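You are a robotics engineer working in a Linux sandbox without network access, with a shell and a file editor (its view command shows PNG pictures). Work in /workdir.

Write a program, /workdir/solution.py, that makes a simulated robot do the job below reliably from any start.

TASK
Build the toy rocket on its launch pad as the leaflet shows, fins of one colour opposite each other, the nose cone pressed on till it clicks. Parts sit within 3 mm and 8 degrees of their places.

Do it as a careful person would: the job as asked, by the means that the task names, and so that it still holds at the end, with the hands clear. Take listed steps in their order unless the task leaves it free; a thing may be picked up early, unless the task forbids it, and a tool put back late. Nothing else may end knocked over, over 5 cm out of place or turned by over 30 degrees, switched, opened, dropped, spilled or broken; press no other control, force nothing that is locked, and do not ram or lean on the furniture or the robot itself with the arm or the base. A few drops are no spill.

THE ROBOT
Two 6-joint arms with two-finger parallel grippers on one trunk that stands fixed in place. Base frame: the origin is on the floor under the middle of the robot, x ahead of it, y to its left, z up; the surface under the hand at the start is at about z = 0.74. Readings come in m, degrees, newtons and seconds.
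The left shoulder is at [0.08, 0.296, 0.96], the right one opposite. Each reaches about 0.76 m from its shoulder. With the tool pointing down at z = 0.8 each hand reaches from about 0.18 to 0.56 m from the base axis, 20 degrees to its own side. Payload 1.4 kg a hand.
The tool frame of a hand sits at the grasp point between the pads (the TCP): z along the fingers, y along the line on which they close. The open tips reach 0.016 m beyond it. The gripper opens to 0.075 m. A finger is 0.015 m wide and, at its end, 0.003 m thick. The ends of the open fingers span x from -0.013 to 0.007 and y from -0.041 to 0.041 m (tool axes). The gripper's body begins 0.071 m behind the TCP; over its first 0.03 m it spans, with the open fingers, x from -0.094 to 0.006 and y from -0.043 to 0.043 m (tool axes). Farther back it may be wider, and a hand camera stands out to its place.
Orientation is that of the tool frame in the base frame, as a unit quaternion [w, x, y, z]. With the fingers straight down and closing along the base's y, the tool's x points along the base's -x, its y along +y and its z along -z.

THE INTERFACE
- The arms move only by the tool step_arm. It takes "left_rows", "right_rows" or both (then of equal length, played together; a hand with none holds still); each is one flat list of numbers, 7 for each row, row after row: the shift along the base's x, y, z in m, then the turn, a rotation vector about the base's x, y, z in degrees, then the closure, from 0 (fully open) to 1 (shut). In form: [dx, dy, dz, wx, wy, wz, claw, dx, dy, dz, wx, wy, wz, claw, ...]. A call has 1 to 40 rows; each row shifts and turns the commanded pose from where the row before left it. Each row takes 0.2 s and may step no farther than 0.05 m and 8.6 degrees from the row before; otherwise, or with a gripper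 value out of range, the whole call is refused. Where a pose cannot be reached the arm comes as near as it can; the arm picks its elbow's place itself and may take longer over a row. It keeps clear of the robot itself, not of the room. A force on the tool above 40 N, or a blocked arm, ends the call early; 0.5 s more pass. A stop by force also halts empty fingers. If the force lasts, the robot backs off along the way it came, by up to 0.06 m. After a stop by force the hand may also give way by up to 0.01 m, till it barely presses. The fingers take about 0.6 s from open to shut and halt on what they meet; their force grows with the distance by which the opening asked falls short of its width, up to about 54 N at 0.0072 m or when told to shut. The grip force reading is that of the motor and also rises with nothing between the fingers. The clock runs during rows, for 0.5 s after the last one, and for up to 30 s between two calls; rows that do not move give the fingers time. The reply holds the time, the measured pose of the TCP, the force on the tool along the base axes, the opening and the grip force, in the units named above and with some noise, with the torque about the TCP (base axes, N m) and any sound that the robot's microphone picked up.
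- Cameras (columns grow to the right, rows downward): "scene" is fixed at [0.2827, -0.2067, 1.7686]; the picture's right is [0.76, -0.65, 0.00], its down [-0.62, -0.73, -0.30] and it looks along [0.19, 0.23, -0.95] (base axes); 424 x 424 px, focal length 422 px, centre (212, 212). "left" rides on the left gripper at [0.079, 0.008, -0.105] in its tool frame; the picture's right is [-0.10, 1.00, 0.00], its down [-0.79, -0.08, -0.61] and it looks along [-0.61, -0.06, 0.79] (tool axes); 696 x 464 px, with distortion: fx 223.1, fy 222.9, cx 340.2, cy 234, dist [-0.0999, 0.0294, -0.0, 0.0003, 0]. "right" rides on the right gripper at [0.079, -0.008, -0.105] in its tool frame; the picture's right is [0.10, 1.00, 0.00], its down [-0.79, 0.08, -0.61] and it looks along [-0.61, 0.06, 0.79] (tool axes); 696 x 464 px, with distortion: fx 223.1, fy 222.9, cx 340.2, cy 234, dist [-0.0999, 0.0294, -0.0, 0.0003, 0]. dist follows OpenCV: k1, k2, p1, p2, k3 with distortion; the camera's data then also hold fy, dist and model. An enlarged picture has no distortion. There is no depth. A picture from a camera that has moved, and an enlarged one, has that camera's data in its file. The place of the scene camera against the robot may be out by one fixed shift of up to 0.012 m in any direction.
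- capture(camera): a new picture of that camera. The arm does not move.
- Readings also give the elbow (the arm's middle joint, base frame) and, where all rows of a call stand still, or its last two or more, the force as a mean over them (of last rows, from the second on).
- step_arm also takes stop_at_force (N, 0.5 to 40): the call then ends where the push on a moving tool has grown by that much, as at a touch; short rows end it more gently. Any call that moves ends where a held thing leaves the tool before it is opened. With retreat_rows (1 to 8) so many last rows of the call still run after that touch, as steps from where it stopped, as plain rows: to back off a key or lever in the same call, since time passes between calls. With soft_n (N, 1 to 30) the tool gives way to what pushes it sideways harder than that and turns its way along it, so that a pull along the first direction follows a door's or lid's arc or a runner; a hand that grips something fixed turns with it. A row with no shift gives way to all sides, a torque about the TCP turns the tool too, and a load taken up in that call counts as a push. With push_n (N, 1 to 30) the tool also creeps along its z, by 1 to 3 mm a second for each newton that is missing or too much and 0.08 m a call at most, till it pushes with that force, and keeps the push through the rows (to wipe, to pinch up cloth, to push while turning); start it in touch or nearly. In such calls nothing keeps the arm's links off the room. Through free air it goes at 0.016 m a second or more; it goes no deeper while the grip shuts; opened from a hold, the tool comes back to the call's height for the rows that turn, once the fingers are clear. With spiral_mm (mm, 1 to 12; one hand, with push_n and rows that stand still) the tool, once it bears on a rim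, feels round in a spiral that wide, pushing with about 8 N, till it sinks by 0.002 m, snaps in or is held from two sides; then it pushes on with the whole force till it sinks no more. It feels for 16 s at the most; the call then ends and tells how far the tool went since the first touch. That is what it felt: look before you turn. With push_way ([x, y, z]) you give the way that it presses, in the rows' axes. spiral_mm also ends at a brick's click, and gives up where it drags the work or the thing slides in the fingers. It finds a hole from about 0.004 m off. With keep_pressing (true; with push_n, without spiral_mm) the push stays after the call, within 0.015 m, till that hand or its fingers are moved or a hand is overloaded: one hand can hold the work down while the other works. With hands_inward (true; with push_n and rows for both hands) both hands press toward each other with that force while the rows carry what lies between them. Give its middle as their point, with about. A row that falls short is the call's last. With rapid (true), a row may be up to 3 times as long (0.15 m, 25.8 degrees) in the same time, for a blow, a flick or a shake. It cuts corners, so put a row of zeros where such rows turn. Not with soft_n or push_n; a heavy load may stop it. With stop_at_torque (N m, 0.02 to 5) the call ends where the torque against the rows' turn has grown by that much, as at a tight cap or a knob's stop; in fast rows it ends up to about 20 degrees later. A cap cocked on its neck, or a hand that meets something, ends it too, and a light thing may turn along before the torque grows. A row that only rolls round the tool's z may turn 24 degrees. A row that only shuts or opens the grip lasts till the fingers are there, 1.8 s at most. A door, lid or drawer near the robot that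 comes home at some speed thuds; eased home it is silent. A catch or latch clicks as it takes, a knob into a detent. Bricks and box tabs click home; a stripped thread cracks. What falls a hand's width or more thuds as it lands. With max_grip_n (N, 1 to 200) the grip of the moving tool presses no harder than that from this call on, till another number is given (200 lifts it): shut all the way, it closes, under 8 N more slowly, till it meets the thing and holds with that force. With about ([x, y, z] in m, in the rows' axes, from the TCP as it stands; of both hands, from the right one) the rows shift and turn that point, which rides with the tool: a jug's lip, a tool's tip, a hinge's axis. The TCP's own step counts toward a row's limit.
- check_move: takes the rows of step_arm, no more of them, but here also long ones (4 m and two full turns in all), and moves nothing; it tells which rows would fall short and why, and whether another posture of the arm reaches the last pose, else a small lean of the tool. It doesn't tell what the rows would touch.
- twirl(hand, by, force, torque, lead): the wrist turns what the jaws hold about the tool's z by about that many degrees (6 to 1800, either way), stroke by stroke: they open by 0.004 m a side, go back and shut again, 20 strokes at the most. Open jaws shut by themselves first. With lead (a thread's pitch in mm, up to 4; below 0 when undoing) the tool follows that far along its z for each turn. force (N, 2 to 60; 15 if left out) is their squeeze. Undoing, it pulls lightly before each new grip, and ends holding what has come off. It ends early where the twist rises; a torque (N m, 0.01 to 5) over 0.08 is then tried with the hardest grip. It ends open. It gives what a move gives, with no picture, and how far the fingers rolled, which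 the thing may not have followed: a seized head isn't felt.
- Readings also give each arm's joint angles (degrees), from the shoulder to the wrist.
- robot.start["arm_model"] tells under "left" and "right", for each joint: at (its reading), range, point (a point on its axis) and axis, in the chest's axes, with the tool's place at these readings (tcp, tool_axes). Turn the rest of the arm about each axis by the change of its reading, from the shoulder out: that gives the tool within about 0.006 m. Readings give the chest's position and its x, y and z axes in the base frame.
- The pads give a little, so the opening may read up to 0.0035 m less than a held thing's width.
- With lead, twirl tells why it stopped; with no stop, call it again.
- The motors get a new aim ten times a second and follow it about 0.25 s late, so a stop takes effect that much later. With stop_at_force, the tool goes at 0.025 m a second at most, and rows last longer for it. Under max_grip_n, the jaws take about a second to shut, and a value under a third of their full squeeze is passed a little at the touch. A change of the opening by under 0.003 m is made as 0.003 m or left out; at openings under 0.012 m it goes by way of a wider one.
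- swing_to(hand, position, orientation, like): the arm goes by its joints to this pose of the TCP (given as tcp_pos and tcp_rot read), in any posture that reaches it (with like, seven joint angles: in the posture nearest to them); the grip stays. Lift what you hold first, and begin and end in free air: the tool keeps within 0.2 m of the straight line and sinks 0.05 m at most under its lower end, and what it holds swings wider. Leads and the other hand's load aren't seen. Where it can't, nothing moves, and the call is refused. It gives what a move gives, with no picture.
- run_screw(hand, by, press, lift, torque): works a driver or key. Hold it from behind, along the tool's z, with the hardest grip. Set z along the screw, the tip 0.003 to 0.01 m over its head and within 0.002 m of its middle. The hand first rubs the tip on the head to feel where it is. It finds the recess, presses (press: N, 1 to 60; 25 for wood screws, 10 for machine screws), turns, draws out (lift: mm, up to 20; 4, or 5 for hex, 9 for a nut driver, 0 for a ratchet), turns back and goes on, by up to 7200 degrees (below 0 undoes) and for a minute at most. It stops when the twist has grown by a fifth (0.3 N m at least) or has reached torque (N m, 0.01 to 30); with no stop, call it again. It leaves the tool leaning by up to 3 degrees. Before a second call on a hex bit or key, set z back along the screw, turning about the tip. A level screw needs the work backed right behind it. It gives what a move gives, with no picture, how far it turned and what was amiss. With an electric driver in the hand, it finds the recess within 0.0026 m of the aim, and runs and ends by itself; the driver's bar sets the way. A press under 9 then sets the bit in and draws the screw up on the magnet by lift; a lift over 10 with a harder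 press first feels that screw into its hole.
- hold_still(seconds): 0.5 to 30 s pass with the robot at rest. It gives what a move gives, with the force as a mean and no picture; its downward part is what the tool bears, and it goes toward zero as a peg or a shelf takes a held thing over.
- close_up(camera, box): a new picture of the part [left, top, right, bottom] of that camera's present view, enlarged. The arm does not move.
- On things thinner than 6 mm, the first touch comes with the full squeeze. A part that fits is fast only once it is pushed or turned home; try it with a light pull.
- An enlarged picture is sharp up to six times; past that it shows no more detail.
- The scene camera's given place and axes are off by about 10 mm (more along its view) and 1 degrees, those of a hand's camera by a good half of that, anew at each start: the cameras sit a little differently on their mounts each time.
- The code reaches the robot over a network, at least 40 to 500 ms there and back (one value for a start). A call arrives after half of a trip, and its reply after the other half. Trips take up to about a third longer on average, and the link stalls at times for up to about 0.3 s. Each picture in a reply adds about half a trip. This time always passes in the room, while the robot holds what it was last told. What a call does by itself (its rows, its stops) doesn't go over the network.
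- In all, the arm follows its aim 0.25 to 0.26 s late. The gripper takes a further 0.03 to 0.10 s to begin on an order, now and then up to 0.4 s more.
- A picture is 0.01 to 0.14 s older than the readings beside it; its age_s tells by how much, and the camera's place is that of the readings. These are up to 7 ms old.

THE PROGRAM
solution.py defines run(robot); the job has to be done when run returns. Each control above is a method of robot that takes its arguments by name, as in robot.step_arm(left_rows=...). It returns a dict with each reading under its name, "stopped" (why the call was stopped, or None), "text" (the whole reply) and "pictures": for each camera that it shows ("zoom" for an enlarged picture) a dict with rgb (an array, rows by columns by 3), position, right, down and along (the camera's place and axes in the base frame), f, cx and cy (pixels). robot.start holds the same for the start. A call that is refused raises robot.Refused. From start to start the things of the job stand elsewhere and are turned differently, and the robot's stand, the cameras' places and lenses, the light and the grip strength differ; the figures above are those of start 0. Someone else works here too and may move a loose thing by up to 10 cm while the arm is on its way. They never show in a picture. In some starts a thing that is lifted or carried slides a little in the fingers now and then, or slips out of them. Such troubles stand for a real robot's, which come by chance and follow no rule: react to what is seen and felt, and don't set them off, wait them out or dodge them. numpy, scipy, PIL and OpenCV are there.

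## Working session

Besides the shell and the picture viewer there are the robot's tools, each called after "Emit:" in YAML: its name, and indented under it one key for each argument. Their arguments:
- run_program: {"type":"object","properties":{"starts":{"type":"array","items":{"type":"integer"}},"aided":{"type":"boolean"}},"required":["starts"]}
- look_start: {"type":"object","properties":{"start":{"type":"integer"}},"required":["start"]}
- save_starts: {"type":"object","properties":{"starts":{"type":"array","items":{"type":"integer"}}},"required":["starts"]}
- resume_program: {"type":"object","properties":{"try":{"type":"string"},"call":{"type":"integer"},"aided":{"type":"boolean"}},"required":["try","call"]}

Start 0 reads:
clock: 0.0
left_tcp_pos: [0.3155, 0.2388, 1.003]
left_tcp_rot: [0.003, 0.003, 1.0, 0.003]
left_ft_force: [-0.5, 0.0, -0.3]
left_wrist_torque: [-0.01, -0.02, -0.02]
left_gripper_width: 0.0749
left_finger_force: 0.1
left_joint angles: [11.8, 7.3, 0.0, 91.6, 80.9, 90.3, 11.5]
left_elbow: [0.112, 0.289, 1.2221]
right_tcp_pos: [0.2852, -0.4226, 0.9698]
right_tcp_rot: [-0.009, 0.004, 1.0, 0.001]
right_ft_force: [-0.3, 0.6, 0.0]
right_wrist_torque: [0.02, 0.01, 0.0]
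right_gripper_width: 0.0749
right_finger_force: 0.1
right_joint angles: [-24.4, 6.1, 0.0, 100.7, 74.2, 90.3, -23.9]
right_elbow: [0.1041, -0.3201, 1.223]
chest position: [0.0, -0.0, 0.9599]
chest axes: [[1.0, 0.0004, 0.0], [-0.0004, 1.0, 0.0], [0.0, 0.0, 1.0]]
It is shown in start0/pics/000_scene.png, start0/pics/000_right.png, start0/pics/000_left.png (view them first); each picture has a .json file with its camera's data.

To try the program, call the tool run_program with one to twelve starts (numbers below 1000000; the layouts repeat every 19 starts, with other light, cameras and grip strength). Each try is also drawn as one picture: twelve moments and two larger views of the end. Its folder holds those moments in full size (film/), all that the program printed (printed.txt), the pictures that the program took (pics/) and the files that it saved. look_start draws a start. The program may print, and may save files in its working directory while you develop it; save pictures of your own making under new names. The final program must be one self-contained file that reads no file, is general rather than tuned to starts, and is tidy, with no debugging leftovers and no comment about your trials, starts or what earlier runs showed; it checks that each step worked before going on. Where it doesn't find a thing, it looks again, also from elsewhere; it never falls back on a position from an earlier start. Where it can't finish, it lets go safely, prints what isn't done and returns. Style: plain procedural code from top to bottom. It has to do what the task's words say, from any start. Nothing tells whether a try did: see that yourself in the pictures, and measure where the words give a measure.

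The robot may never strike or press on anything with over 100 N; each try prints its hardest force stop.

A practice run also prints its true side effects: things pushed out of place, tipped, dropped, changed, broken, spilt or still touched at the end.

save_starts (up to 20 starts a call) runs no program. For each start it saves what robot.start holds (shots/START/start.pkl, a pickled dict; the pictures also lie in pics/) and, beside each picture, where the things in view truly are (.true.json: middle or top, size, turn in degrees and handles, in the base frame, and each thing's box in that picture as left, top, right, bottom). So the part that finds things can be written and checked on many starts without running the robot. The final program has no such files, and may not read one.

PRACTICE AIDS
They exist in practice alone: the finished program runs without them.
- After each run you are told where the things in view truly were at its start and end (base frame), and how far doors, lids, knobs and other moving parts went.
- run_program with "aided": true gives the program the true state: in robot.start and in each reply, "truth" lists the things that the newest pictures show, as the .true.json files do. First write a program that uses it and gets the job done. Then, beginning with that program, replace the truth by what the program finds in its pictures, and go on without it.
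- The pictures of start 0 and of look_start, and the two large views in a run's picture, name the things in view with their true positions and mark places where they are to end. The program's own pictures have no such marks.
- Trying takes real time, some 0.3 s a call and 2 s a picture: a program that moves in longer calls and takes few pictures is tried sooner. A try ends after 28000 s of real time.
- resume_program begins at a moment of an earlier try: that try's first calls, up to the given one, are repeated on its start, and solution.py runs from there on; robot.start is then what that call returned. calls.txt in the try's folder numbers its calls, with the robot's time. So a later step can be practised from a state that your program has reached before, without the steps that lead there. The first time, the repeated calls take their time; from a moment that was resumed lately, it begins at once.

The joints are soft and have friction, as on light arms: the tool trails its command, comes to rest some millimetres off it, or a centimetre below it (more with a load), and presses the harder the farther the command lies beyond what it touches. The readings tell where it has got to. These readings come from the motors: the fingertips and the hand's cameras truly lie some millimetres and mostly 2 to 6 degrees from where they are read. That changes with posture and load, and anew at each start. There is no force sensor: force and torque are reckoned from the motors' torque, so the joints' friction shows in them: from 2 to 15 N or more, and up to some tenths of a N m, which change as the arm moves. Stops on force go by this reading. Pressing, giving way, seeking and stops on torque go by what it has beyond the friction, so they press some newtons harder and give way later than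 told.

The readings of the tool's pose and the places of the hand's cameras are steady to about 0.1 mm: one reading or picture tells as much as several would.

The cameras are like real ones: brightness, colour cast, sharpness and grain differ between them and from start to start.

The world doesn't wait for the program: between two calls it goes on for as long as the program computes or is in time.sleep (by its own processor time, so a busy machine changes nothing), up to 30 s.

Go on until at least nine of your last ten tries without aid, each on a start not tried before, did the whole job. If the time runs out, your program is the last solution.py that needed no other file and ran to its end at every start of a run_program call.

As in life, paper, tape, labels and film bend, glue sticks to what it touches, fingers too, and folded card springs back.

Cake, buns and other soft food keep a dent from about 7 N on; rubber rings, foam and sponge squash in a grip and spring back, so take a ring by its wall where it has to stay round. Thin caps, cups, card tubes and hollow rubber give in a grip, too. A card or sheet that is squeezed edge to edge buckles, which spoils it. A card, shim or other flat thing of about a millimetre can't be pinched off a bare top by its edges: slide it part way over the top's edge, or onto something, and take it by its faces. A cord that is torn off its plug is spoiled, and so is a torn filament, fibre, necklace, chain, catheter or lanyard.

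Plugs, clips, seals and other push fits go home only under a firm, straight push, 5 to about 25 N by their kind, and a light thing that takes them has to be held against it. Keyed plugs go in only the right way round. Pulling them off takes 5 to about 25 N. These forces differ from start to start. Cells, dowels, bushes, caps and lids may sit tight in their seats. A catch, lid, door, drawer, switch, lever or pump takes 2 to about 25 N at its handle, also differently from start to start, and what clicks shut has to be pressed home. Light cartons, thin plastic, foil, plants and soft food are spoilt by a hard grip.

```bash
cd /workdir; ls -laR . | head -60; cat start0/pics/*.json; nproc; free -g; python3 -c "import sys,numpy,scipy,cv2;print(sys.version,numpy.__version__,scipy.__version__,cv2.__version__)"
```

```text
.:
total 16
drwxr-xr-x  4 agent agent 4096 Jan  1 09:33 .
drwxr-xr-x 22 root  root  4096 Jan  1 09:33 ..
drwxr-xr-x  2 agent agent 4096 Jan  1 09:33 pics
drwxr-xr-x  3 agent agent 4096 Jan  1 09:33 start0

./pics:
total 8
drwxr-xr-x 2 agent agent 4096 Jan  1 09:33 .
drwxr-xr-x 4 agent agent 4096 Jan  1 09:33 ..

./start0:
total 12
drwxr-xr-x 3 agent agent 4096 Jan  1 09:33 .
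drwxr-xr-x 4 agent agent 4096 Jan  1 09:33 ..
drwxr-xr-x 2 agent agent 4096 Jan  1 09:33 pics

./start0/pics:
total 1132
drwxr-xr-x 2 agent agent   4096 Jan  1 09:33 .
drwxr-xr-x 3 agent agent   4096 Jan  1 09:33 ..
-rw-r--r-- 1 agent agent    273 Jan  1  1970 000_left.json
-rw-r--r-- 1 agent agent 452858 Jan  1  1970 000_left.png
-rw-r--r-- 1 agent agent    274 Jan  1  1970 000_right.json
-rw-r--r-- 1 agent agent 388821 Jan  1  1970 000_right.png
-rw-r--r-- 1 agent agent    196 Jan  1  1970 000_scene.json
-rw-r--r-- 1 agent agent 294557 Jan  1  1970 000_scene.png
{"position": [0.2354, 0.2469, 1.1078], "right": [0.101, 0.9949, 0.0038], "down": [0.7835, -0.082, 0.6159], "along": [0.6131, -0.0592, -0.7878], "f": 223.1, "cx": 340.2, "cy": 234.0, "fy": 222.9, "dist": [-0.0999, 0.0294, -0.0, 0.0003, 0], "model": "radial", "age_s": 0.046}{"position": [0.2084, -0.4303, 1.0756], "right": [-0.0896, 0.9959, 0.002], "down": [0.7979, 0.0706, 0.5987], "along": [0.5962, 0.0553, -0.8009], "f": 223.1, "cx": 340.2, "cy": 234.0, "fy": 222.9, "dist": [-0.0999, 0.0294, -0.0, 0.0003, 0], "model": "radial", "age_s": 0.021}{"position": [0.2827, -0.2067, 1.7686], "right": [0.7641, -0.6451, 0.0], "down": [-0.6154, -0.729, -0.2997], "along": [0.1933, 0.229, -0.954], "f": 421.8, "cx": 212.0, "cy": 212.0, "age_s": 0.028}2
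               total        used        free      shared  buff/cache   available
Mem:               3           0           3           0           0           3
Swap:              0           0           0
3.13.15 (main, Aug  5 2026, 12:25:43) [GCC 15.3.0] 2.3.5 1.16.1 4.12.0
```

View /workdir/start0/pics/000_scene.png

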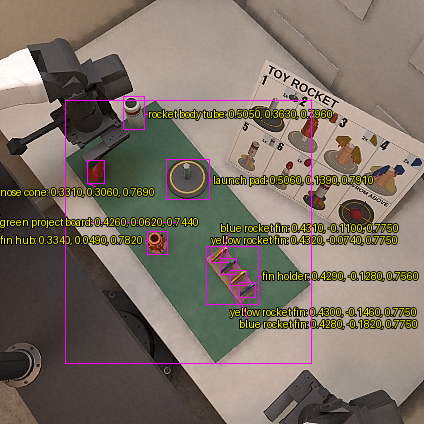

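View /workdir/start0/pics/000_right.png

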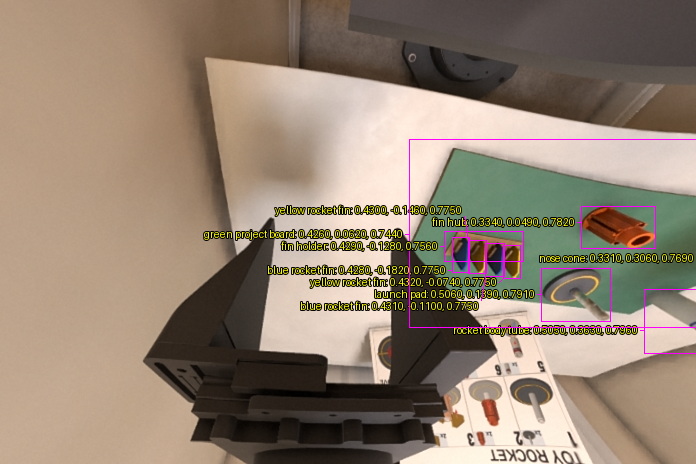

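View /workdir/start0/pics/000_left.png

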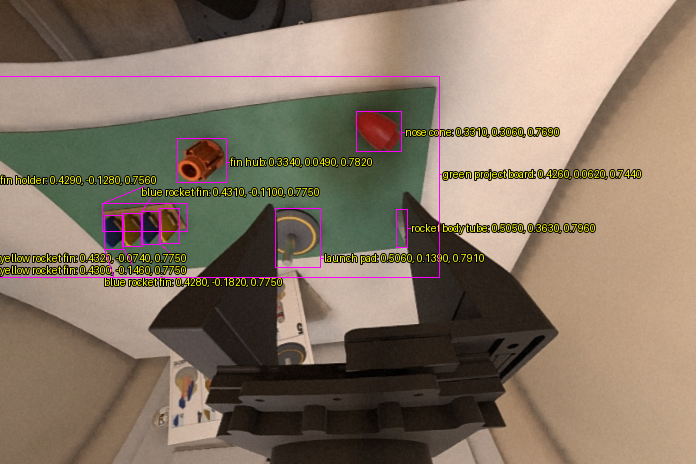

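Emit:
save_starts:
  starts: [0,1,2,3,4,5,6,7,8,9,10,11,12,13,14,15,16,17,18]

```text
shots/0: start.pkl, pics/000_scene.true.json, pics/000_right.true.json, pics/000_left.true.json
shots/1: start.pkl, pics/000_scene.true.json, pics/000_right.true.json, pics/000_left.true.json
shots/2: start.pkl, pics/000_scene.true.json, pics/000_right.true.json, pics/000_left.true.json
shots/3: start.pkl, pics/000_scene.true.json, pics/000_right.true.json, pics/000_left.true.json
shots/4: start.pkl, pics/000_scene.true.json, pics/000_right.true.json, pics/000_left.true.json
shots/5: start.pkl, pics/000_scene.true.json, pics/000_right.true.json, pics/000_left.true.json
shots/6: start.pkl, pics/000_scene.true.json, pics/000_right.true.json, pics/000_left.true.json
shots/7: start.pkl, pics/000_scene.true.json, pics/000_right.true.json, pics/000_left.true.json
shots/8: start.pkl, pics/000_scene.true.json, pics/000_right.true.json, pics/000_left.true.json
shots/9: start.pkl, pics/000_scene.true.json, pics/000_right.true.json, pics/000_left.true.json
shots/10: start.pkl, pics/000_scene.true.json, pics/000_right.true.json, pics/000_left.true.json
shots/11: start.pkl, pics/000_scene.true.json, pics/000_right.true.json, pics/000_left.true.json
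shots/12: start.pkl, pics/000_scene.true.json, pics/000_right.true.json, pics/000_left.true.json
shots/13: start.pkl, pics/000_scene.true.json, pics/000_right.true.json, pics/000_left.true.json
shots/14: start.pkl, pics/000_scene.true.json, pics/000_right.true.json, pics/000_left.true.json
shots/15: start.pkl, pics/000_scene.true.json, pics/000_right.true.json, pics/000_left.true.json
shots/16: start.pkl, pics/000_scene.true.json, pics/000_right.true.json, pics/000_left.true.json
shots/17: start.pkl, pics/000_scene.true.json, pics/000_right.true.json, pics/000_left.true.json
shots/18: start.pkl, pics/000_scene.true.json, pics/000_right.true.json, pics/000_left.true.json
```

```bash
cd /workdir; ls -R shots | head -30; cat shots/0/pics/*scene*.true.json; python3 -c "
import pickle
s=pickle.load(open('shots/0/start.pkl','rb'))
for k,v in s.items():
    if k!='pictures': print(k,':',v)
for k,v in s['pictures'].items():
    print(k,{a:(b if a!='rgb' else b.shape) for a,b in v.items()})
"
```

```text
shots:
0
1
10
11
12
13
14
15
16
17
18
2
3
4
5
6
7
8
9

shots/0:
pics
start.pkl

shots/0/pics:
000_left.json
000_left.png
000_left.true.json
000_right.json
{"time_s": 0.0, "things": [{"name": "launch pad", "centre": [0.506, 0.139, 0.791], "size": [0.112, 0.112, 0.085], "yaw": -101.0, "tilt": 0, "foot_top_z": [0.749, 0.834], "box": [166, 159, 209, 199]}, {"name": "fin hub", "centre": [0.334, 0.049, 0.782], "size": [0.048, 0.048, 0.066], "yaw": 176.0, "tilt": 0, "foot_top_z": [0.749, 0.815], "box": [147, 231, 167, 254]}, {"name": "yellow rocket fin", "centre": [0.432, -0.074, 0.775], "size": [0.044, 0.008, 0.045], "yaw": 178.0, "tilt": 0, "foot_top_z": [0.753, 0.798], "box": [211, 246, 227, 262]}, {"name": "blue rocket fin", "centre": [0.431, -0.11, 0.775], "size": [0.044, 0.008,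 0.045], "yaw": 178.0, "tilt": 0, "foot_top_z": [0.753, 0.798], "box": [220, 258, 236, 274]}, {"name": "yellow rocket fin", "centre": [0.43, -0.146, 0.775], "size": [0.044, 0.008, 0.045], "yaw": 178.0, "tilt": 0, "foot_top_z": [0.753, 0.798], "box": [230, 270, 246, 285]}, {"name": "blue rocket fin", "centre": [0.428, -0.182, 0.775], "size": [0.044, 0.008, 0.045], "yaw": 178.0, "tilt": 0, "foot_top_z": [0.753, 0.798], "box": [239, 282, 255, 297]}, {"name": "rocket body tube", "centre": [0.505, 0.363, 0.796], "size": [0.043, 0.043, 0.095], "yaw": -22.0, "tilt": 0, "foot_top_z": [0.749, 0.844], "box": [123, 96, 144, 129]}, {"name": "nose cone", "centre": [0.331, 0.306, 0.769], "size": [0.043, 0.043, 0.066], "yaw": -128.0, "tilt": 103, "foot_top_z": [0.74, 0.797], "box": [87, 160, 104, 183]}, {"name": "green project board", "centre": [0.426, 0.062, 0.744], "size": [0.66, 0.3, 0.009], "yaw": -92.0, "tilt": 0, "foot_top_z": [0.74, 0.749], "box": [65, 100, 311, 363]}, {"name": "fin holder", "centre": [0.429, -0.128, 0.756], "size": [0.14, 0.056, 0.014], "yaw": -92.0, "tilt": 0, "foot_top_z": [0.749, 0.763], "box": [206, 246, 258, 304]}]}stopped : None
text : clock: 0.0
left_tcp_pos: [0.3155, 0.2388, 1.003]
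left_tcp_rot: [0.003, 0.003, 1.0, 0.003]
left_ft_force: [-0.5, 0.0, -0.3]
left_wrist_torque: [-0.01, -0.02, -0.02]
left_gripper_width: 0.0749
left_finger_force: 0.1
left_joint angles: [11.8, 7.3, 0.0, 91.6, 80.9, 90.3, 11.5]
left_elbow: [0.112, 0.289, 1.2221]
right_tcp_pos: [0.2852, -0.4226, 0.9698]
right_tcp_rot: [-0.009, 0.004, 1.0, 0.001]
right_ft_force: [-0.3, 0.6, 0.0]
right_wrist_torque: [0.02, 0.01, 0.0]
right_gripper_width: 0.0749
right_finger_force: 0.1
right_joint angles: [-24.4, 6.1, 0.0, 100.7, 74.2, 90.3, -23.9]
right_elbow: [0.1041, -0.3201, 1.223]
chest position: [0.0, -0.0, 0.9599]
chest axes: [[1.0, 0.0004, 0.0], [-0.0004, 1.0, 0.0], [0.0, 0.0, 1.0]]
clock : 0.0
left_tcp_pos : [0.3155, 0.2388, 1.003]
left_tcp_rot : [0.003, 0.003, 1.0, 0.003]
left_ft_force : [-0.5, 0.0, -0.3]
left_wrist_torque : [-0.01, -0.02, -0.02]
left_gripper_width : 0.0749
left_finger_force : 0.1
left_joint angles : [11.8, 7.3, 0.0, 91.6, 80.9, 90.3, 11.5]
left_elbow : [0.112, 0.289, 1.2221]
right_tcp_pos : [0.2852, -0.4226, 0.9698]
right_tcp_rot : [-0.009, 0.004, 1.0, 0.001]
right_ft_force : [-0.3, 0.6, 0.0]
right_wrist_torque : [0.02, 0.01, 0.0]
right_gripper_width : 0.0749
right_finger_force : 0.1
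right_joint angles : [-24.4, 6.1, 0.0, 100.7, 74.2, 90.3, -23.9]
right_elbow : [0.1041, -0.3201, 1.223]
chest position : [0.0, -0.0, 0.9599]
chest axes : [[1.0, 0.0004, 0.0], [-0.0004, 1.0, 0.0], [0.0, 0.0, 1.0]]
arm_model : {'left': {'at': [11.77, 7.32, 0.0, 91.56, 80.91, 90.35, 11.49], 'range': [[-148.0, 173.0], [-88.0, 118.0], [0.0, 0.0], [2.0, 175.0], [-88.0, 88.0], [2.0, 178.0], [-118.0, 118.0]], 'point': [[0.06, 0.3, -0.0409], [0.0796, 0.2959, 0.0], [0.0796, 0.2959, 0.0], [0.1125, 0.289, 0.2618], [0.3586, 0.2378, 0.2833], [0.3975, 0.2297, 0.2094], [0.359, 0.2379, 0.174]], 'axis': [[0.0, 0.0, -1.0], [0.204, 0.979, 0.0], [0.0, 0.0, 0.0], [0.204, 0.979, 0.0], [0.204, 0.979, 0.0], [0.979, -0.204, 0.0036], [-0.0048, -0.0052, 1.0]], 'slides': [False, False, False, False, False, False, False], 'tcp': [0.3156, 0.2388, 0.0428], 'tool_axes': [[-1.0, 0.0049, -0.0047], [0.0049, 1.0, 0.0052], [0.0048, 0.0052, -1.0]]}, 'right': {'at': [-24.41, 6.06, 0.0, 100.74, 74.15, 90.29, -23.89], 'range': [[-148.0, 173.0], [-88.0, 118.0], [0.0, 0.0], [2.0, 175.0], [-88.0, 88.0], [2.0, 178.0], [-118.0, 118.0]], 'point': [[0.06, -0.3, -0.0409], [0.0782, -0.3082, 0.0], [0.0782, -0.3082, 0.0], [0.1036, -0.3198, 0.2625], [0.333, -0.4239, 0.2492], [0.3678, -0.4397, 0.1745], [0.3312, -0.4233, 0.1399]], 'axis': [[0.0, 0.0, 1.0], [0.4132, 0.9106, 0.0], [0.0, 0.0, 0.0], [0.4132, 0.9106, 0.0], [0.4132, 0.9106, 0.0], [-0.9105, 0.4132, 0.0166], [-0.0172, 0.0023, -0.9999]], 'slides': [False, False, False, False, False, False, False], 'tcp': [0.285, -0.4226, 0.0097], 'tool_axes': [[-0.9998, 0.009, 0.0172], [0.0091, 1.0, 0.0022], [-0.0172, 0.0023, -0.9999]]}}
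scene {'position': array([ 0.2827, -0.2067,  1.7686]), 'right': array([ 0.7641, -0.6451,  0.    ]), 'down': array([-0.6154, -0.729 , -0.2997]), 'along': array([ 0.1933,  0.229 , -0.954 ]), 'f': 421.8, 'cx': 212.0, 'cy': 212.0, 'age_s': 0.028, 'rgb': (424, 424, 3)}
right {'position': array([ 0.2084, -0.4303,  1.0756]), 'right': array([-0.0896,  0.9959,  0.002 ]), 'down': array([0.7979, 0.0706, 0.5987]), 'along': array([ 0.5962,  0.0553, -0.8009]), 'f': 223.1, 'cx': 340.2, 'cy': 234.0, 'fy': 222.9, 'dist': array([-0.0999,  0.0294, -0.    ,  0.0003,  0.    ]), 'model': 'radial', 'age_s': 0.021, 'rgb': (464, 696, 3)}
left {'position': array([0.2354, 0.2469, 1.1078]), 'right': array([0.101 , 0.9949, 0.0038]), 'down': array([ 0.7835, -0.082 ,  0.6159]), 'along': array([ 0.6131, -0.0592, -0.7878]), 'f': 223.1, 'cx': 340.2, 'cy': 234.0, 'fy': 222.9, 'dist': array([-0.0999,  0.0294, -0.    ,  0.0003,  0.    ]), 'model': 'radial', 'age_s': 0.046, 'rgb': (464, 696, 3)}
```

```bash
cd /workdir; mkdir -p dev; cat > dev/sheet.py <<'E'
import pickle,json,cv2,numpy as np
ims=[]
for i in range(19):
    s=pickle.load(open(f'shots/{i}/start.pkl','rb'))
    im=s['pictures']['scene']['rgb'].copy()
    cv2.putText(im,str(i),(5,20),0,0.7,(255,255,0),2)
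    ims.append(im)
    t=json.load(open(f'shots/{i}/pics/000_scene.true.json'))
    print(i,'L',s['left_tcp_pos'],'R',s['right_tcp_pos'],'chest',s['chest position'],s['pictures']['scene']['position'],s['pictures']['scene']['f'])
    for th in t['things']:
        print('    ',th['name'],th['centre'],th['size'],th['yaw'],th['tilt'],th['foot_top_z'])
ims.append(ims[0]*0)
for k in range(2):
    sub=ims[k*12:(k+1)*12]
    sh=np.vstack([np.hstack(sub[r*4:r*4+4]) for r in range(len(sub)//4)])
    cv2.imwrite(f'dev/sheet{k}.png',sh[...,::-1])
E
python3 dev/sheet.py > dev/truths.txt; head -66 dev/truths.txt; grep ' L ' dev/truths.txt
cat > solution.py <<'E'
def run(robot):
    r=robot.close_up(camera="scene",box=[220,50,424,254])
    print(r['text'])
    print({k:v for k,v in r['pictures']['zoom'].items() if k!='rgb'}, r['pictures']['zoom']['rgb'].shape)
    for b in ([240,55,330,145],[300,90,390,180],[335,110,424,199],[225,110,315,200],[300,160,400,260],[130,215,190,275],[195,235,270,310],[155,145,225,215],[105,85,165,145],[65,140,125,200]):
        r=robot.close_up(camera="scene",box=b)
        print({k:v for k,v in r['pictures']['zoom'].items() if k!='rgb'}, r['pictures']['zoom']['rgb'].shape, r['clock'] if 'clock' in r else None)
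    r=robot.close_up(camera="left",box=[170,130,240,200])
    print({k:v for k,v in r['pictures']['zoom'].items() if k!='rgb'}, r['pictures']['zoom']['rgb'].shape)
    r=robot.close_up(camera="left",box=[95,180,195,270])
    r=robot.close_up(camera="right",box=[440,200,540,300])
    r=robot.close_up(camera="right",box=[570,180,670,270])
    r=robot.close_up(camera="left",box=[340,90,420,170])
E
```

```text
0 L [0.3155, 0.2388, 1.003] R [0.2852, -0.4226, 0.9698] chest [0.0, -0.0, 0.9599] [ 0.2827 -0.2067  1.7686] 421.8
     launch pad [0.506, 0.139, 0.791] [0.112, 0.112, 0.085] -101.0 0 [0.749, 0.834]
     fin hub [0.334, 0.049, 0.782] [0.048, 0.048, 0.066] 176.0 0 [0.749, 0.815]
     yellow rocket fin [0.432, -0.074, 0.775] [0.044, 0.008, 0.045] 178.0 0 [0.753, 0.798]
     blue rocket fin [0.431, -0.11, 0.775] [0.044, 0.008, 0.045] 178.0 0 [0.753, 0.798]
     yellow rocket fin [0.43, -0.146, 0.775] [0.044, 0.008, 0.045] 178.0 0 [0.753, 0.798]
     blue rocket fin [0.428, -0.182, 0.775] [0.044, 0.008, 0.045] 178.0 0 [0.753, 0.798]
     rocket body tube [0.505, 0.363, 0.796] [0.043, 0.043, 0.095] -22.0 0 [0.749, 0.844]
     nose cone [0.331, 0.306, 0.769] [0.043, 0.043, 0.066] -128.0 103 [0.74, 0.797]
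     green project board [0.426, 0.062, 0.744] [0.66, 0.3, 0.009] -92.0 0 [0.74, 0.749]
     fin holder [0.429, -0.128, 0.756] [0.14, 0.056, 0.014] -92.0 0 [0.749, 0.763]
1 L [0.3029, 0.1403, 0.972] R [0.2673, -0.4531, 0.97] chest [-0.0, -0.0001, 0.9601] [ 0.2676 -0.1463  1.7669] 393.8
     launch pad [0.567, 0.044, 0.791] [0.112, 0.112, 0.085] 43.0 0 [0.749, 0.834]
     fin hub [0.353, 0.014, 0.782] [0.048, 0.048, 0.066] -172.0 0 [0.749, 0.815]
     yellow rocket fin [0.445, -0.087, 0.775] [0.044, 0.008, 0.045] -178.0 0 [0.753, 0.798]
     blue rocket fin [0.447, -0.123, 0.775] [0.044, 0.008, 0.045] -178.0 0 [0.753, 0.798]
     yellow rocket fin [0.448, -0.159, 0.775] [0.044, 0.008, 0.045] -178.0 0 [0.753, 0.798]
     blue rocket fin [0.449, -0.195, 0.775] [0.044, 0.008, 0.045] -178.0 0 [0.753, 0.798]
     rocket body tube [0.435, 0.268, 0.796] [0.043, 0.043, 0.095] 91.0 0 [0.749, 0.844]
     nose cone [0.463, 0.199, 0.769] [0.043, 0.043, 0.066] -78.0 103 [0.74, 0.797]
     green project board [0.428, 0.048, 0.744] [0.66, 0.3, 0.009] -88.0 0 [0.74, 0.749]
     fin holder [0.446, -0.141, 0.756] [0.14, 0.056, 0.014] -88.0 0 [0.749, 0.763]
2 L [0.2685, 0.0544, 1.0014] R [0.3214, -0.2276, 1.0001] chest [0.0, 0.0, 0.96] [ 0.1672 -0.5858  1.509 ] 483.4
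     launch pad [0.535, -0.082, 0.79] [0.112, 0.112, 0.085] 103.0 8 [0.738, 0.842]
     fin hub [0.355, 0.069, 0.782] [0.048, 0.048, 0.066] -153.0 0 [0.749, 0.815]
     yellow rocket fin [0.382, -0.179, 0.775] [0.044, 0.008, 0.045] 179.0 0 [0.753, 0.798]
     blue rocket fin [0.382, -0.215, 0.775] [0.044, 0.008, 0.045] 179.0 0 [0.753, 0.798]
     yellow rocket fin [0.381, -0.251, 0.775] [0.044, 0.008, 0.045] 179.0 0 [0.753, 0.798]
     blue rocket fin [0.38, -0.287, 0.775] [0.044, 0.008, 0.045] 179.0 0 [0.753, 0.798]
     rocket body tube [0.393, 0.152, 0.796] [0.043, 0.043, 0.095] 149.0 0 [0.749, 0.844]
     nose cone [0.494, 0.232, 0.769] [0.043, 0.043, 0.066] -176.0 103 [0.74, 0.797]
     fin holder [0.379, -0.233, 0.756] [0.14, 0.056, 0.014] -91.0 0 [0.749, 0.763]
     green project board [0.373, -0.043, 0.744] [0.66, 0.3, 0.009] -91.0 0 [0.74, 0.749]
3 L [0.3422, 0.1933, 0.9719] R [0.2709, -0.4449, 0.968] chest [0.0, 0.0001, 0.9602] [ 0.1885 -0.0527  1.7601] 380.5
     launch pad [0.498, 0.081, 0.791] [0.112, 0.112, 0.085] -169.0 0 [0.749, 0.834]
     fin hub [0.324, 0.008, 0.782] [0.048, 0.048, 0.066] -105.0 0 [0.749, 0.815]
     yellow rocket fin [0.433, -0.07, 0.775] [0.044, 0.008, 0.045] -177.0 0 [0.753, 0.798]
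     blue rocket fin [0.435, -0.106, 0.775] [0.044, 0.008, 0.045] -177.0 0 [0.753, 0.798]
     yellow rocket fin [0.437, -0.142, 0.775] [0.044, 0.008, 0.045] -177.0 0 [0.753, 0.798]
     blue rocket fin [0.439, -0.178, 0.775] [0.044, 0.008, 0.045] -177.0 0 [0.753, 0.798]
     rocket body tube [0.531, 0.229, 0.796] [0.043, 0.043, 0.095] -167.0 0 [0.749, 0.844]
     nose cone [0.326, 0.287, 0.769] [0.043, 0.043, 0.066] 157.0 103 [0.735, 0.803]
     green project board [0.413, 0.065, 0.744] [0.66, 0.3, 0.009] -87.0 0 [0.74, 0.749]
     fin holder [0.434, -0.124, 0.756] [0.14, 0.056, 0.014] -87.0 0 [0.749, 0.763]
     rocket leaflet [0.694, 0.007, 0.873] [0.42, 0.193, 0.265] -90.0 0 [0.74, 1.005]
4 L [0.3051, 0.1321, 0.9725] R [0.3166, -0.1015, 0.9726] chest [0.0001, -0.0, 0.96] [0.0305 0.0189 1.4649] 192.7
     launch pad [0.483, 0.041, 0.791] [0.112, 0.112, 0.085] -8.0 0 [0.749, 0.834]
     fin hub [0.335, 0.088, 0.782] [0.048, 0.048, 0.066] -108.0 0 [0.749, 0.815]
     yellow rocket fin [0.359, -0.092, 0.775] [0.044, 0.008, 0.045] -179.0 0 [0.753, 0.798]
     blue rocket fin [0.36, -0.128, 0.775] [0.044, 0.008, 0.045] -179.0 0 [0.753, 0.798]
     yellow rocket fin [0.36, -0.164, 0.775] [0.044, 0.008, 0.045] -179.0 0 [0.753, 0.798]
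     blue rocket fin [0.361, -0.2, 0.775] [0.044, 0.008, 0.045] -179.0 0 [0.753, 0.798]
     rocket body tube [0.378, 0.359, 0.796] [0.043, 0.043, 0.095] -31.0 0 [0.749, 0.844]
     nose cone [0.477, 0.164, 0.769] [0.043, 0.043, 0.066] -20.0 103 [0.74, 0.797]
     fin holder [0.358, -0.146, 0.756] [0.14, 0.056, 0.014] -89.0 0 [0.749, 0.763]
     green project board [0.346, 0.044, 0.744] [0.66, 0.3, 0.009] -89.0 0 [0.74, 0.749]
5 L [0.2818, 0.1782, 0.9956] R [0.2796, -0.4372, 0.9706] chest [0.0, 0.0002, 0.9601] [0.332  0.5733 1.5334] 524.1
     launch pad [0.556, 0.097, 0.791] [0.112, 0.112, 0.085] 170.0 0 [0.749, 0.834]
     fin hub [0.383, 0.175, 0.782] [0.048, 0.048, 0.066] 36.0 0 [0.749, 0.815]
     yellow rocket fin [0.493, -0.041, 0.775] [0.044, 0.008, 0.045] -178.0 0 [0.753, 0.798]
     blue rocket fin [0.494, -0.077, 0.775] [0.044, 0.008, 0.045] -178.0 0 [0.753, 0.798]
     yellow rocket fin [0.496, -0.113, 0.775] [0.044, 0.008, 0.045] -178.0 0 [0.753, 0.798]
     blue rocket fin [0.497, -0.149, 0.775] [0.044, 0.008, 0.045] -178.0 0 [0.753, 0.798]
     rocket body tube [0.594, 0.284, 0.796] [0.043, 0.043, 0.095] -5.0 0 [0.749, 0.844]
     nose cone [0.422, 0.299, 0.769] [0.043, 0.043, 0.066] -84.0 103 [0.74, 0.797]
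     green project board [0.476, 0.094, 0.744] [0.66, 0.3, 0.009] -88.0 0 [0.74, 0.749]
0 L [0.3155, 0.2388, 1.003] R [0.2852, -0.4226, 0.9698] chest [0.0, -0.0, 0.9599] [ 0.2827 -0.2067  1.7686] 421.8
1 L [0.3029, 0.1403, 0.972] R [0.2673, -0.4531, 0.97] chest [-0.0, -0.0001, 0.9601] [ 0.2676 -0.1463  1.7669] 393.8
2 L [0.2685, 0.0544, 1.0014] R [0.3214, -0.2276, 1.0001] chest [0.0, 0.0, 0.96] [ 0.1672 -0.5858  1.509 ] 483.4
3 L [0.3422, 0.1933, 0.9719] R [0.2709, -0.4449, 0.968] chest [0.0, 0.0001, 0.9602] [ 0.1885 -0.0527  1.7601] 380.5
4 L [0.3051, 0.1321, 0.9725] R [0.3166, -0.1015, 0.9726] chest [0.0001, -0.0, 0.96] [0.0305 0.0189 1.4649] 192.7
5 L [0.2818, 0.1782, 0.9956] R [0.2796, -0.4372, 0.9706] chest [0.0, 0.0002, 0.9601] [0.332  0.5733 1.5334] 524.1
6 L [0.3438, 0.1952, 0.9723] R [0.2847, -0.4338, 0.9928] chest [0.0001, -0.0, 0.96] [0.0343 0.0098 1.4668] 188.7
7 L [0.261, 0.0735, 0.9734] R [0.3193, -0.2318, 1.0223] chest [0.0, -0.0001, 0.96] [ 0.0398 -0.0209  2.0584] 582.5
8 L [0.2759, 0.2849, 1.0032] R [0.2682, -0.032, 0.9728] chest [-0.0001, 0.0001, 0.9601] [-0.271  -0.3009  1.1174] 384.8
9 L [0.3276, 0.2916, 1.0195] R [0.2717, -0.0242, 0.9722] chest [-0.0001, -0.0, 0.9602] [0.0288 0.0277 1.4657] 187.3
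10 L [0.3148, 0.2418, 1.028] R [0.2628, -0.0779, 1.01] chest [0.0, -0.0001, 0.9602] [0.083  0.0436 1.68  ] 474.6
11 L [0.3019, 0.1387, 0.9716] R [0.2963, -0.1543, 0.9714] chest [0.0001, 0.0, 0.9599] [ 0.1103 -0.0396  1.7062] 532.0
12 L [0.3051, 0.1353, 0.9713] R [0.2634, -0.4617, 0.9691] chest [0.0001, -0.0001, 0.96] [ 0.1237 -0.1306  2.1127] 582.5
13 L [0.2701, 0.0405, 0.9738] R [0.3306, -0.2146, 0.9715] chest [-0.0, 0.0, 0.96] [-0.0653  0.0599  2.0167] 582.5
14 L [0.308, 0.1221, 0.9978] R [0.3041, -0.1361, 0.9974] chest [0.0, 0.0, 0.96] [ 0.1664 -0.3564  2.0522] 557.3
15 L [0.2538, 0.102, 1.0153] R [0.2963, -0.152, 0.9714] chest [-0.0, 0.0001, 0.9601] [0.0581 0.0136 1.7436] 408.3
16 L [0.3071, 0.1314, 0.972] R [0.318, -0.0995, 0.9727] chest [0.0001, -0.0001, 0.9601] [0.0257 0.0049 1.4592] 181.9
17 L [0.2643, 0.0733, 0.9714] R [0.3105, -0.2438, 0.9714] chest [0.0001, -0.0001, 0.9602] [ 3.8800e-02 -6.0000e-04  1.4705e+00] 220.5
18 L [0.3182, 0.0997, 0.9735] R [0.2567, -0.0915, 1.023] chest [-0.0, 0.0001, 0.96] [ 0.1553 -0.4989  1.5364] 412.8
```

Emit:
run_program:
  starts: [0]

```text
start 0: the program ran to its end; ended at 2 s after 16 calls; force stops 0; side effects: none; picture: runs/002_start0/film.png
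truly, at the start (base frame, m): launch pad middle [0.506, 0.139, 0.791], turned -101.0 degrees; fin hub middle [0.334, 0.049, 0.782], turned 176.0 degrees; yellow rocket fin middle [0.432, -0.074, 0.775], turned 178.0 degrees; blue rocket fin middle [0.431, -0.11, 0.775], turned 178.0 degrees; yellow rocket fin middle [0.43, -0.146, 0.775], turned 178.0 degrees; blue rocket fin middle [0.428, -0.182, 0.775], turned 178.0 degrees; rocket body tube middle [0.505, 0.363, 0.796], turned -22.0 degrees; nose cone middle [0.331, 0.306, 0.769], turned -128.0 degrees; green project board middle [0.426, 0.062, 0.744], turned -92.0 degrees; fin holder middle [0.429, -0.128, 0.756], turned -92.0 degrees
truly, at the end (base frame, m): launch pad middle [0.506, 0.139, 0.791], turned -101.0 degrees; fin hub middle [0.334, 0.049, 0.782], turned 176.0 degrees; yellow rocket fin middle [0.432, -0.074, 0.775], turned 178.0 degrees; blue rocket fin middle [0.431, -0.11, 0.775], turned 178.0 degrees; yellow rocket fin middle [0.43, -0.146, 0.775], turned 178.0 degrees; blue rocket fin middle [0.428, -0.182, 0.775], turned 178.0 degrees; rocket body tube middle [0.505, 0.363, 0.796], turned -22.0 degrees; nose cone middle [0.331, 0.306, 0.769], turned -128.0 degrees; green project board middle [0.426, 0.062, 0.744], turned -92.0 degrees; fin holder middle [0.429, -0.128, 0.756], turned -92.0 degrees
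([ 0.7641, -0.6451,  0.    ]), 'down': array([-0.6154, -0.729 , -0.2997]), 'along': array([ 0.1933,  0.229 , -0.954 ]), 'f': 1987.0, 'cx': -414.6, 'cy': 574.8, 'age_s': 0.017} (424, 424, 3) None
{'position': array([ 0.2827, -0.2067,  1.7686]), 'right': array([ 0.7641, -0.6451,  0.    ]), 'down': array([-0.6154, -0.729 , -0.2997]), 'along': array([ 0.1933,  0.229 , -0.954 ]), 'f': 2009.4, 'cx': -586.0, 'cy': 485.9, 'age_s': 0.036} (424, 424, 3) None
{'position': array([ 0.2827, -0.2067,  1.7686]), 'right': array([ 0.7641, -0.6451,  0.    ]), 'down': array([-0.6154, -0.729 , -0.2997]), 'along': array([ 0.1933,  0.229 , -0.954 ]), 'f': 1987.0, 'cx': -61.2, 'cy': 480.5, 'age_s': 0.012} (424, 424, 3) None
{'position': array([ 0.2827, -0.2067,  1.7686]), 'right': array([ 0.7641, -0.6451,  0.    ]), 'down': array([-0.6154, -0.729 , -0.2997]), 'along': array([ 0.1933,  0.229 , -0.954 ]), 'f': 1788.3, 'cx': -373.1, 'cy': 220.5, 'age_s': 0.032} (424, 424, 3) None
{'position': array([ 0.2827, -0.2067,  1.7686]), 'right': array([ 0.7641, -0.6451,  0.    ]), 'down': array([-0.6154, -0.729 , -0.2997]), 'along': array([ 0.1933,  0.229 , -0.954 ]), 'f': 2980.5, 'cx': 579.5, 'cy': -21.2, 'age_s': 0.042} (424, 424, 3) None
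{'position': array([ 0.2827, -0.2067,  1.7686]), 'right': array([ 0.7641, -0.6451,  0.    ]), 'down': array([-0.6154, -0.729 , -0.2997]), 'along': array([ 0.1933,  0.229 , -0.954 ]), 'f': 2384.4, 'cx': 96.1, 'cy': -130.0, 'age_s': 0.038} (424, 424, 3) None
{'position': array([ 0.2827, -0.2067,  1.7686]), 'right': array([ 0.7641, -0.6451,  0.    ]), 'down': array([-0.6154, -0.729 , -0.2997]), 'along': array([ 0.1933,  0.229 , -0.954 ]), 'f': 2554.8, 'cx': 345.3, 'cy': 405.8, 'age_s': 0.014} (424, 424, 3) None
{'position': array([ 0.2827, -0.2067,  1.7686]), 'right': array([ 0.7641, -0.6451,  0.    ]), 'down': array([-0.6154, -0.729 , -0.2997]), 'along': array([ 0.1933,  0.229 , -0.954 ]), 'f': 2980.5, 'cx': 756.1, 'cy': 897.5, 'age_s': 0.034} (424, 424, 3) None
{'position': array([ 0.2827, -0.2067,  1.7686]), 'right': array([ 0.7641, -0.6451,  0.    ]), 'down': array([-0.6154, -0.729 , -0.2997]), 'along': array([ 0.1933,  0.229 , -0.954 ]), 'f': 2980.5, 'cx': 1038.8, 'cy': 508.8, 'age_s': 0.03} (424, 424, 3) None
{'position': array([0.2355, 0.2469, 1.1078]), 'right': array([0.1009, 0.9949, 0.0039]), 'down': array([ 0.7834, -0.082 ,  0.6161]), 'along': array([ 0.6132, -0.059 , -0.7877]), 'f': 1335.2, 'cx': 1201.0, 'cy': 668.0, 'age_s': 0.024} (460, 696, 3)
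```

View /workdir/dev/sheet0.png

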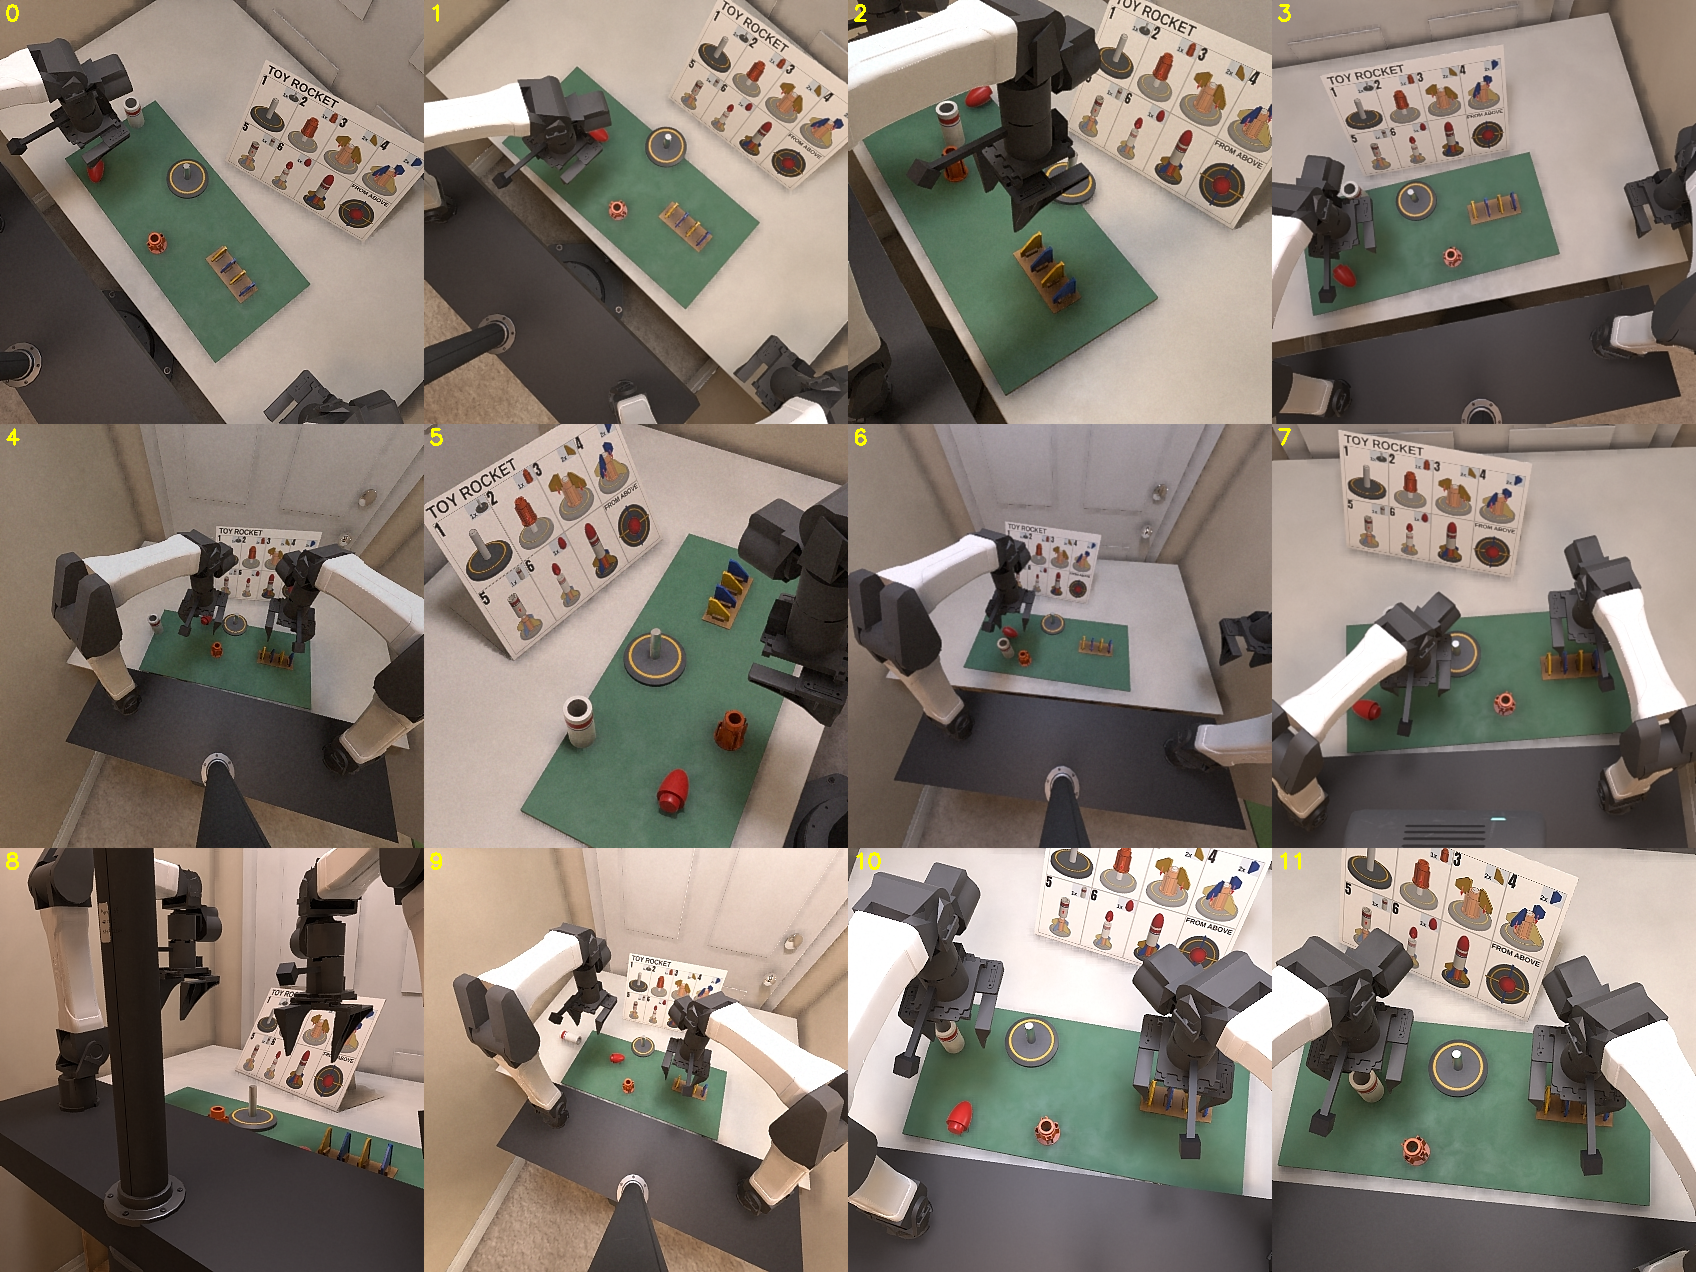

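```bash
cd /workdir; ls runs/002_start0 runs/002_start0/pics; cat runs/002_start0/calls.txt | head -20; python3 - <<'E'
import cv2,glob,numpy as np
fs=sorted(glob.glob('runs/002_start0/pics/*zoom*.png'))
ims=[cv2.imread(f) for f in fs]
a=[cv2.resize(i,(636,636),interpolation=cv2.INTER_CUBIC) for i in ims[:6]]
cv2.imwrite('dev/a.png',np.vstack([np.hstack(a[:3]),np.hstack(a[3:6])]))
a=[i for i in ims[6:11]]
b=[cv2.resize(i,(530,350)) for i in ims[11:16]]
r1=np.hstack(a)
r2=np.hstack(b[:4])
cv2.imwrite('dev/b.png',np.vstack([r1,r2]))
E
python3 - <<'E'
import json,glob
for i in range(19):
    th={}
    for f in glob.glob(f'/workdir/shots/{i}/pics/*.true.json'):
        for t in json.load(open(f))['things']:
            th[(t['name'],tuple(t['centre']))]=t
    print(i,' | '.join(f"{t['name'].replace('rocket ','')[:9]} {t['centre']} {t['yaw']:.0f} {t['tilt']}" for k,t in sorted(th.items()) if 'fin' not in t['name'] or 'hub' in t['name'] or 'holder' in t['name']))
E
```

```text
runs/002_start0:
calls.txt
film
film.png
pics
printed.txt
solution.py

runs/002_start0/pics:
000_left.json
000_left.png
000_right.json
000_right.png
000_scene.json
000_scene.png
001_zoom.json
001_zoom.png
002_zoom.json
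002_zoom.png
003_zoom.json
003_zoom.png
004_zoom.json
004_zoom.png
005_zoom.json
005_zoom.png
006_zoom.json
006_zoom.png
007_zoom.json
007_zoom.png
008_zoom.json
008_zoom.png
009_zoom.json
009_zoom.png
010_zoom.json
010_zoom.png
011_zoom.json
011_zoom.png
012_zoom.json
012_zoom.png
013_zoom.json
013_zoom.png
014_zoom.json
014_zoom.png
015_zoom.json
015_zoom.png
016_zoom.json
016_zoom.png
1 0.1 s close_up
2 0.2 s close_up
3 0.3 s close_up
4 0.4 s close_up
5 0.5 s close_up
6 0.6 s close_up
7 0.8 s close_up
8 0.9 s close_up
9 1.0 s close_up
10 1.1 s close_up
11 1.2 s close_up
12 1.4 s close_up
13 1.5 s close_up
14 1.6 s close_up
15 1.7 s close_up
16 1.8 s close_up
0 fin holde [0.429, -0.128, 0.756] -92 0 | fin hub [0.334, 0.049, 0.782] 176 0 | green pro [0.426, 0.062, 0.744] -92 0 | launch pa [0.506, 0.139, 0.791] -101 0 | nose cone [0.331, 0.306, 0.769] -128 103 | body tube [0.505, 0.363, 0.796] -22 0
1 fin holde [0.446, -0.141, 0.756] -88 0 | fin hub [0.353, 0.014, 0.782] -172 0 | green pro [0.428, 0.048, 0.744] -88 0 | launch pa [0.567, 0.044, 0.791] 43 0 | nose cone [0.463, 0.199, 0.769] -78 103 | body tube [0.435, 0.268, 0.796] 91 0
2 fin holde [0.379, -0.233, 0.756] -91 0 | fin hub [0.355, 0.069, 0.782] -153 0 | green pro [0.373, -0.043, 0.744] -91 0 | launch pa [0.535, -0.082, 0.79] 103 8 | nose cone [0.494, 0.232, 0.769] -176 103 | body tube [0.393, 0.152, 0.796] 149 0
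3 fin holde [0.434, -0.124, 0.756] -87 0 | fin hub [0.324, 0.008, 0.782] -105 0 | green pro [0.413, 0.065, 0.744] -87 0 | launch pa [0.498, 0.081, 0.791] -169 0 | nose cone [0.326, 0.287, 0.769] 157 103 | body tube [0.531, 0.229, 0.796] -167 0 | leaflet [0.694, 0.007, 0.873] -90 0
4 fin holde [0.358, -0.146, 0.756] -89 0 | fin hub [0.335, 0.088, 0.782] -108 0 | green pro [0.346, 0.044, 0.744] -89 0 | launch pa [0.483, 0.041, 0.791] -8 0 | nose cone [0.477, 0.164, 0.769] -20 103 | body tube [0.378, 0.359, 0.796] -31 0
5 fin holde [0.493, -0.095, 0.756] -88 0 | fin hub [0.383, 0.175, 0.782] 36 0 | green pro [0.476, 0.094, 0.744] -88 0 | launch pa [0.556, 0.097, 0.791] 170 0 | nose cone [0.422, 0.299, 0.769] -84 103 | body tube [0.594, 0.284, 0.796] -5 0
6 fin holde [0.411, -0.095, 0.756] -92 0 | fin hub [0.325, 0.187, 0.782] -128 0 | green pro [0.409, 0.095, 0.744] -92 0 | launch pa [0.513, 0.099, 0.791] -104 0 | nose cone [0.44, 0.273, 0.769] -105 103 | body tube [0.349, 0.261, 0.796] 58 0
7 fin holde [0.359, -0.255, 0.756] -88 0 | fin hub [0.274, -0.096, 0.782] -24 0 | green pro [0.343, -0.066, 0.744] -88 0 | launch pa [0.399, 0.008, 0.791] -145 0 | nose cone [0.275, 0.216, 0.769] 68 103 | body tube [0.468, 0.147, 0.796] 137 0
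8 fin holde [0.351, -0.094, 0.756] -88 0 | fin hub [0.279, 0.159, 0.782] -67 0 | green pro [0.335, 0.095, 0.744] -88 0 | launch pa [0.393, 0.15, 0.791] -105 0 | nose cone [0.283, -0.03, 0.769] 21 103 | body tube [0.364, 0.492, 0.761] -4 90
9 fin holde [0.357, -0.101, 0.756] -90 0 | fin hub [0.273, 0.14, 0.782] 32 0 | green pro [0.347, 0.089, 0.744] -90 0 | launch pa [0.488, 0.15, 0.791] 74 0 | nose cone [0.382, 0.233, 0.769] -55 103 | body tube [0.413, 0.491, 0.761] -3 90
10 fin holde [0.336, -0.138, 0.756] -93 0 | fin hub [0.244, 0.107, 0.782] -68 0 | green pro [0.337, 0.053, 0.744] -93 0 | launch pa [0.428, 0.166, 0.791] 128 0 | nose cone [0.251, 0.277, 0.769] -9 103 | body tube [0.405, 0.327, 0.796] 119 0
11 fin holde [0.35, -0.195, 0.756] -91 0 | fin hub [0.242, 0.083, 0.782] -116 0 | green pro [0.342, -0.005, 0.744] -91 0 | launch pa [0.406, 0.026, 0.791] 126 0 | nose cone [0.454, 0.177, 0.769] 137 103 | body tube [0.346, 0.18, 0.796] 166 0 | leaflet [0.674, 0.07, 0.873] -109 0
12 fin holde [0.438, -0.181, 0.756] -91 0 | fin hub [0.403, -0.001, 0.782] 102 0 | green pro [0.433, 0.009, 0.744] -91 0 | launch pa [0.576, 0.037, 0.791] -13 0 | nose cone [0.538, 0.31, 0.769] 72 103 | body tube [0.361, 0.272, 0.796] 116 0
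13 fin holde [0.355, -0.205, 0.756] -90 0 | fin hub [0.304, 0.128, 0.782] -111 0 | green pro [0.345, -0.015, 0.744] -90 0 | launch pa [0.488, -0.101, 0.791] 65 0 | nose cone [0.581, 0.039, 0.76] -139 103 | body tube [0.471, 0.209, 0.796] -56 0 | leaflet [0.716, -0.111, 0.873] -84 0
14 fin holde [0.414, -0.279, 0.756] -88 0 | fin hub [0.375, 0.024, 0.782] 163 0 | green pro [0.398, -0.089, 0.744] -88 0 | launch pa [0.525, 0.037, 0.791] -162 0 | nose cone [0.314, 0.119, 0.769] 25 103 | body tube [0.443, 0.211, 0.796] -151 0
15 fin holde [0.304, -0.187, 0.756] -88 0 | fin hub [0.255, -0.043, 0.782] -78 0 | green pro [0.289, 0.003, 0.744] -88 0 | launch pa [0.403, 0.027, 0.791] -134 0 | nose cone [0.376, 0.252, 0.769] -149 103 | body tube [0.27, 0.263, 0.796] -142 0 | leaflet [0.671, -0.03, 0.873] -108 0
16 fin holde [0.307, -0.174, 0.756] -96 0 | fin hub [0.219, 0.002, 0.782] 67 0 | green pro [0.315, 0.017, 0.744] -96 0 | launch pa [0.424, 0.061, 0.791] 98 0 | nose cone [0.414, 0.211, 0.769] 61 103 | body tube [0.314, 0.267, 0.796] 6 0 | leaflet [0.675, -0.129, 0.873] -108 0
17 fin holde [0.415, -0.247, 0.756] -89 0 | fin hub [0.429, -0.073, 0.782] 145 0 | green pro [0.402, -0.057, 0.744] -89 0 | launch pa [0.559, -0.117, 0.791] 5 9 | nose cone [0.387, 0.238, 0.769] -67 103 | body tube [0.496, 0.257, 0.796] -40 0
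18 fin holde [0.357, -0.177, 0.756] -92 0 | fin hub [0.263, 0.055, 0.782] -91 0 | green pro [0.354, 0.013, 0.744] -92 0 | launch pa [0.496, 0.048, 0.791] -9 0 | nose cone [0.318, 0.298, 0.769] -94 103 | body tube [0.378, 0.209, 0.796] -160 0
```

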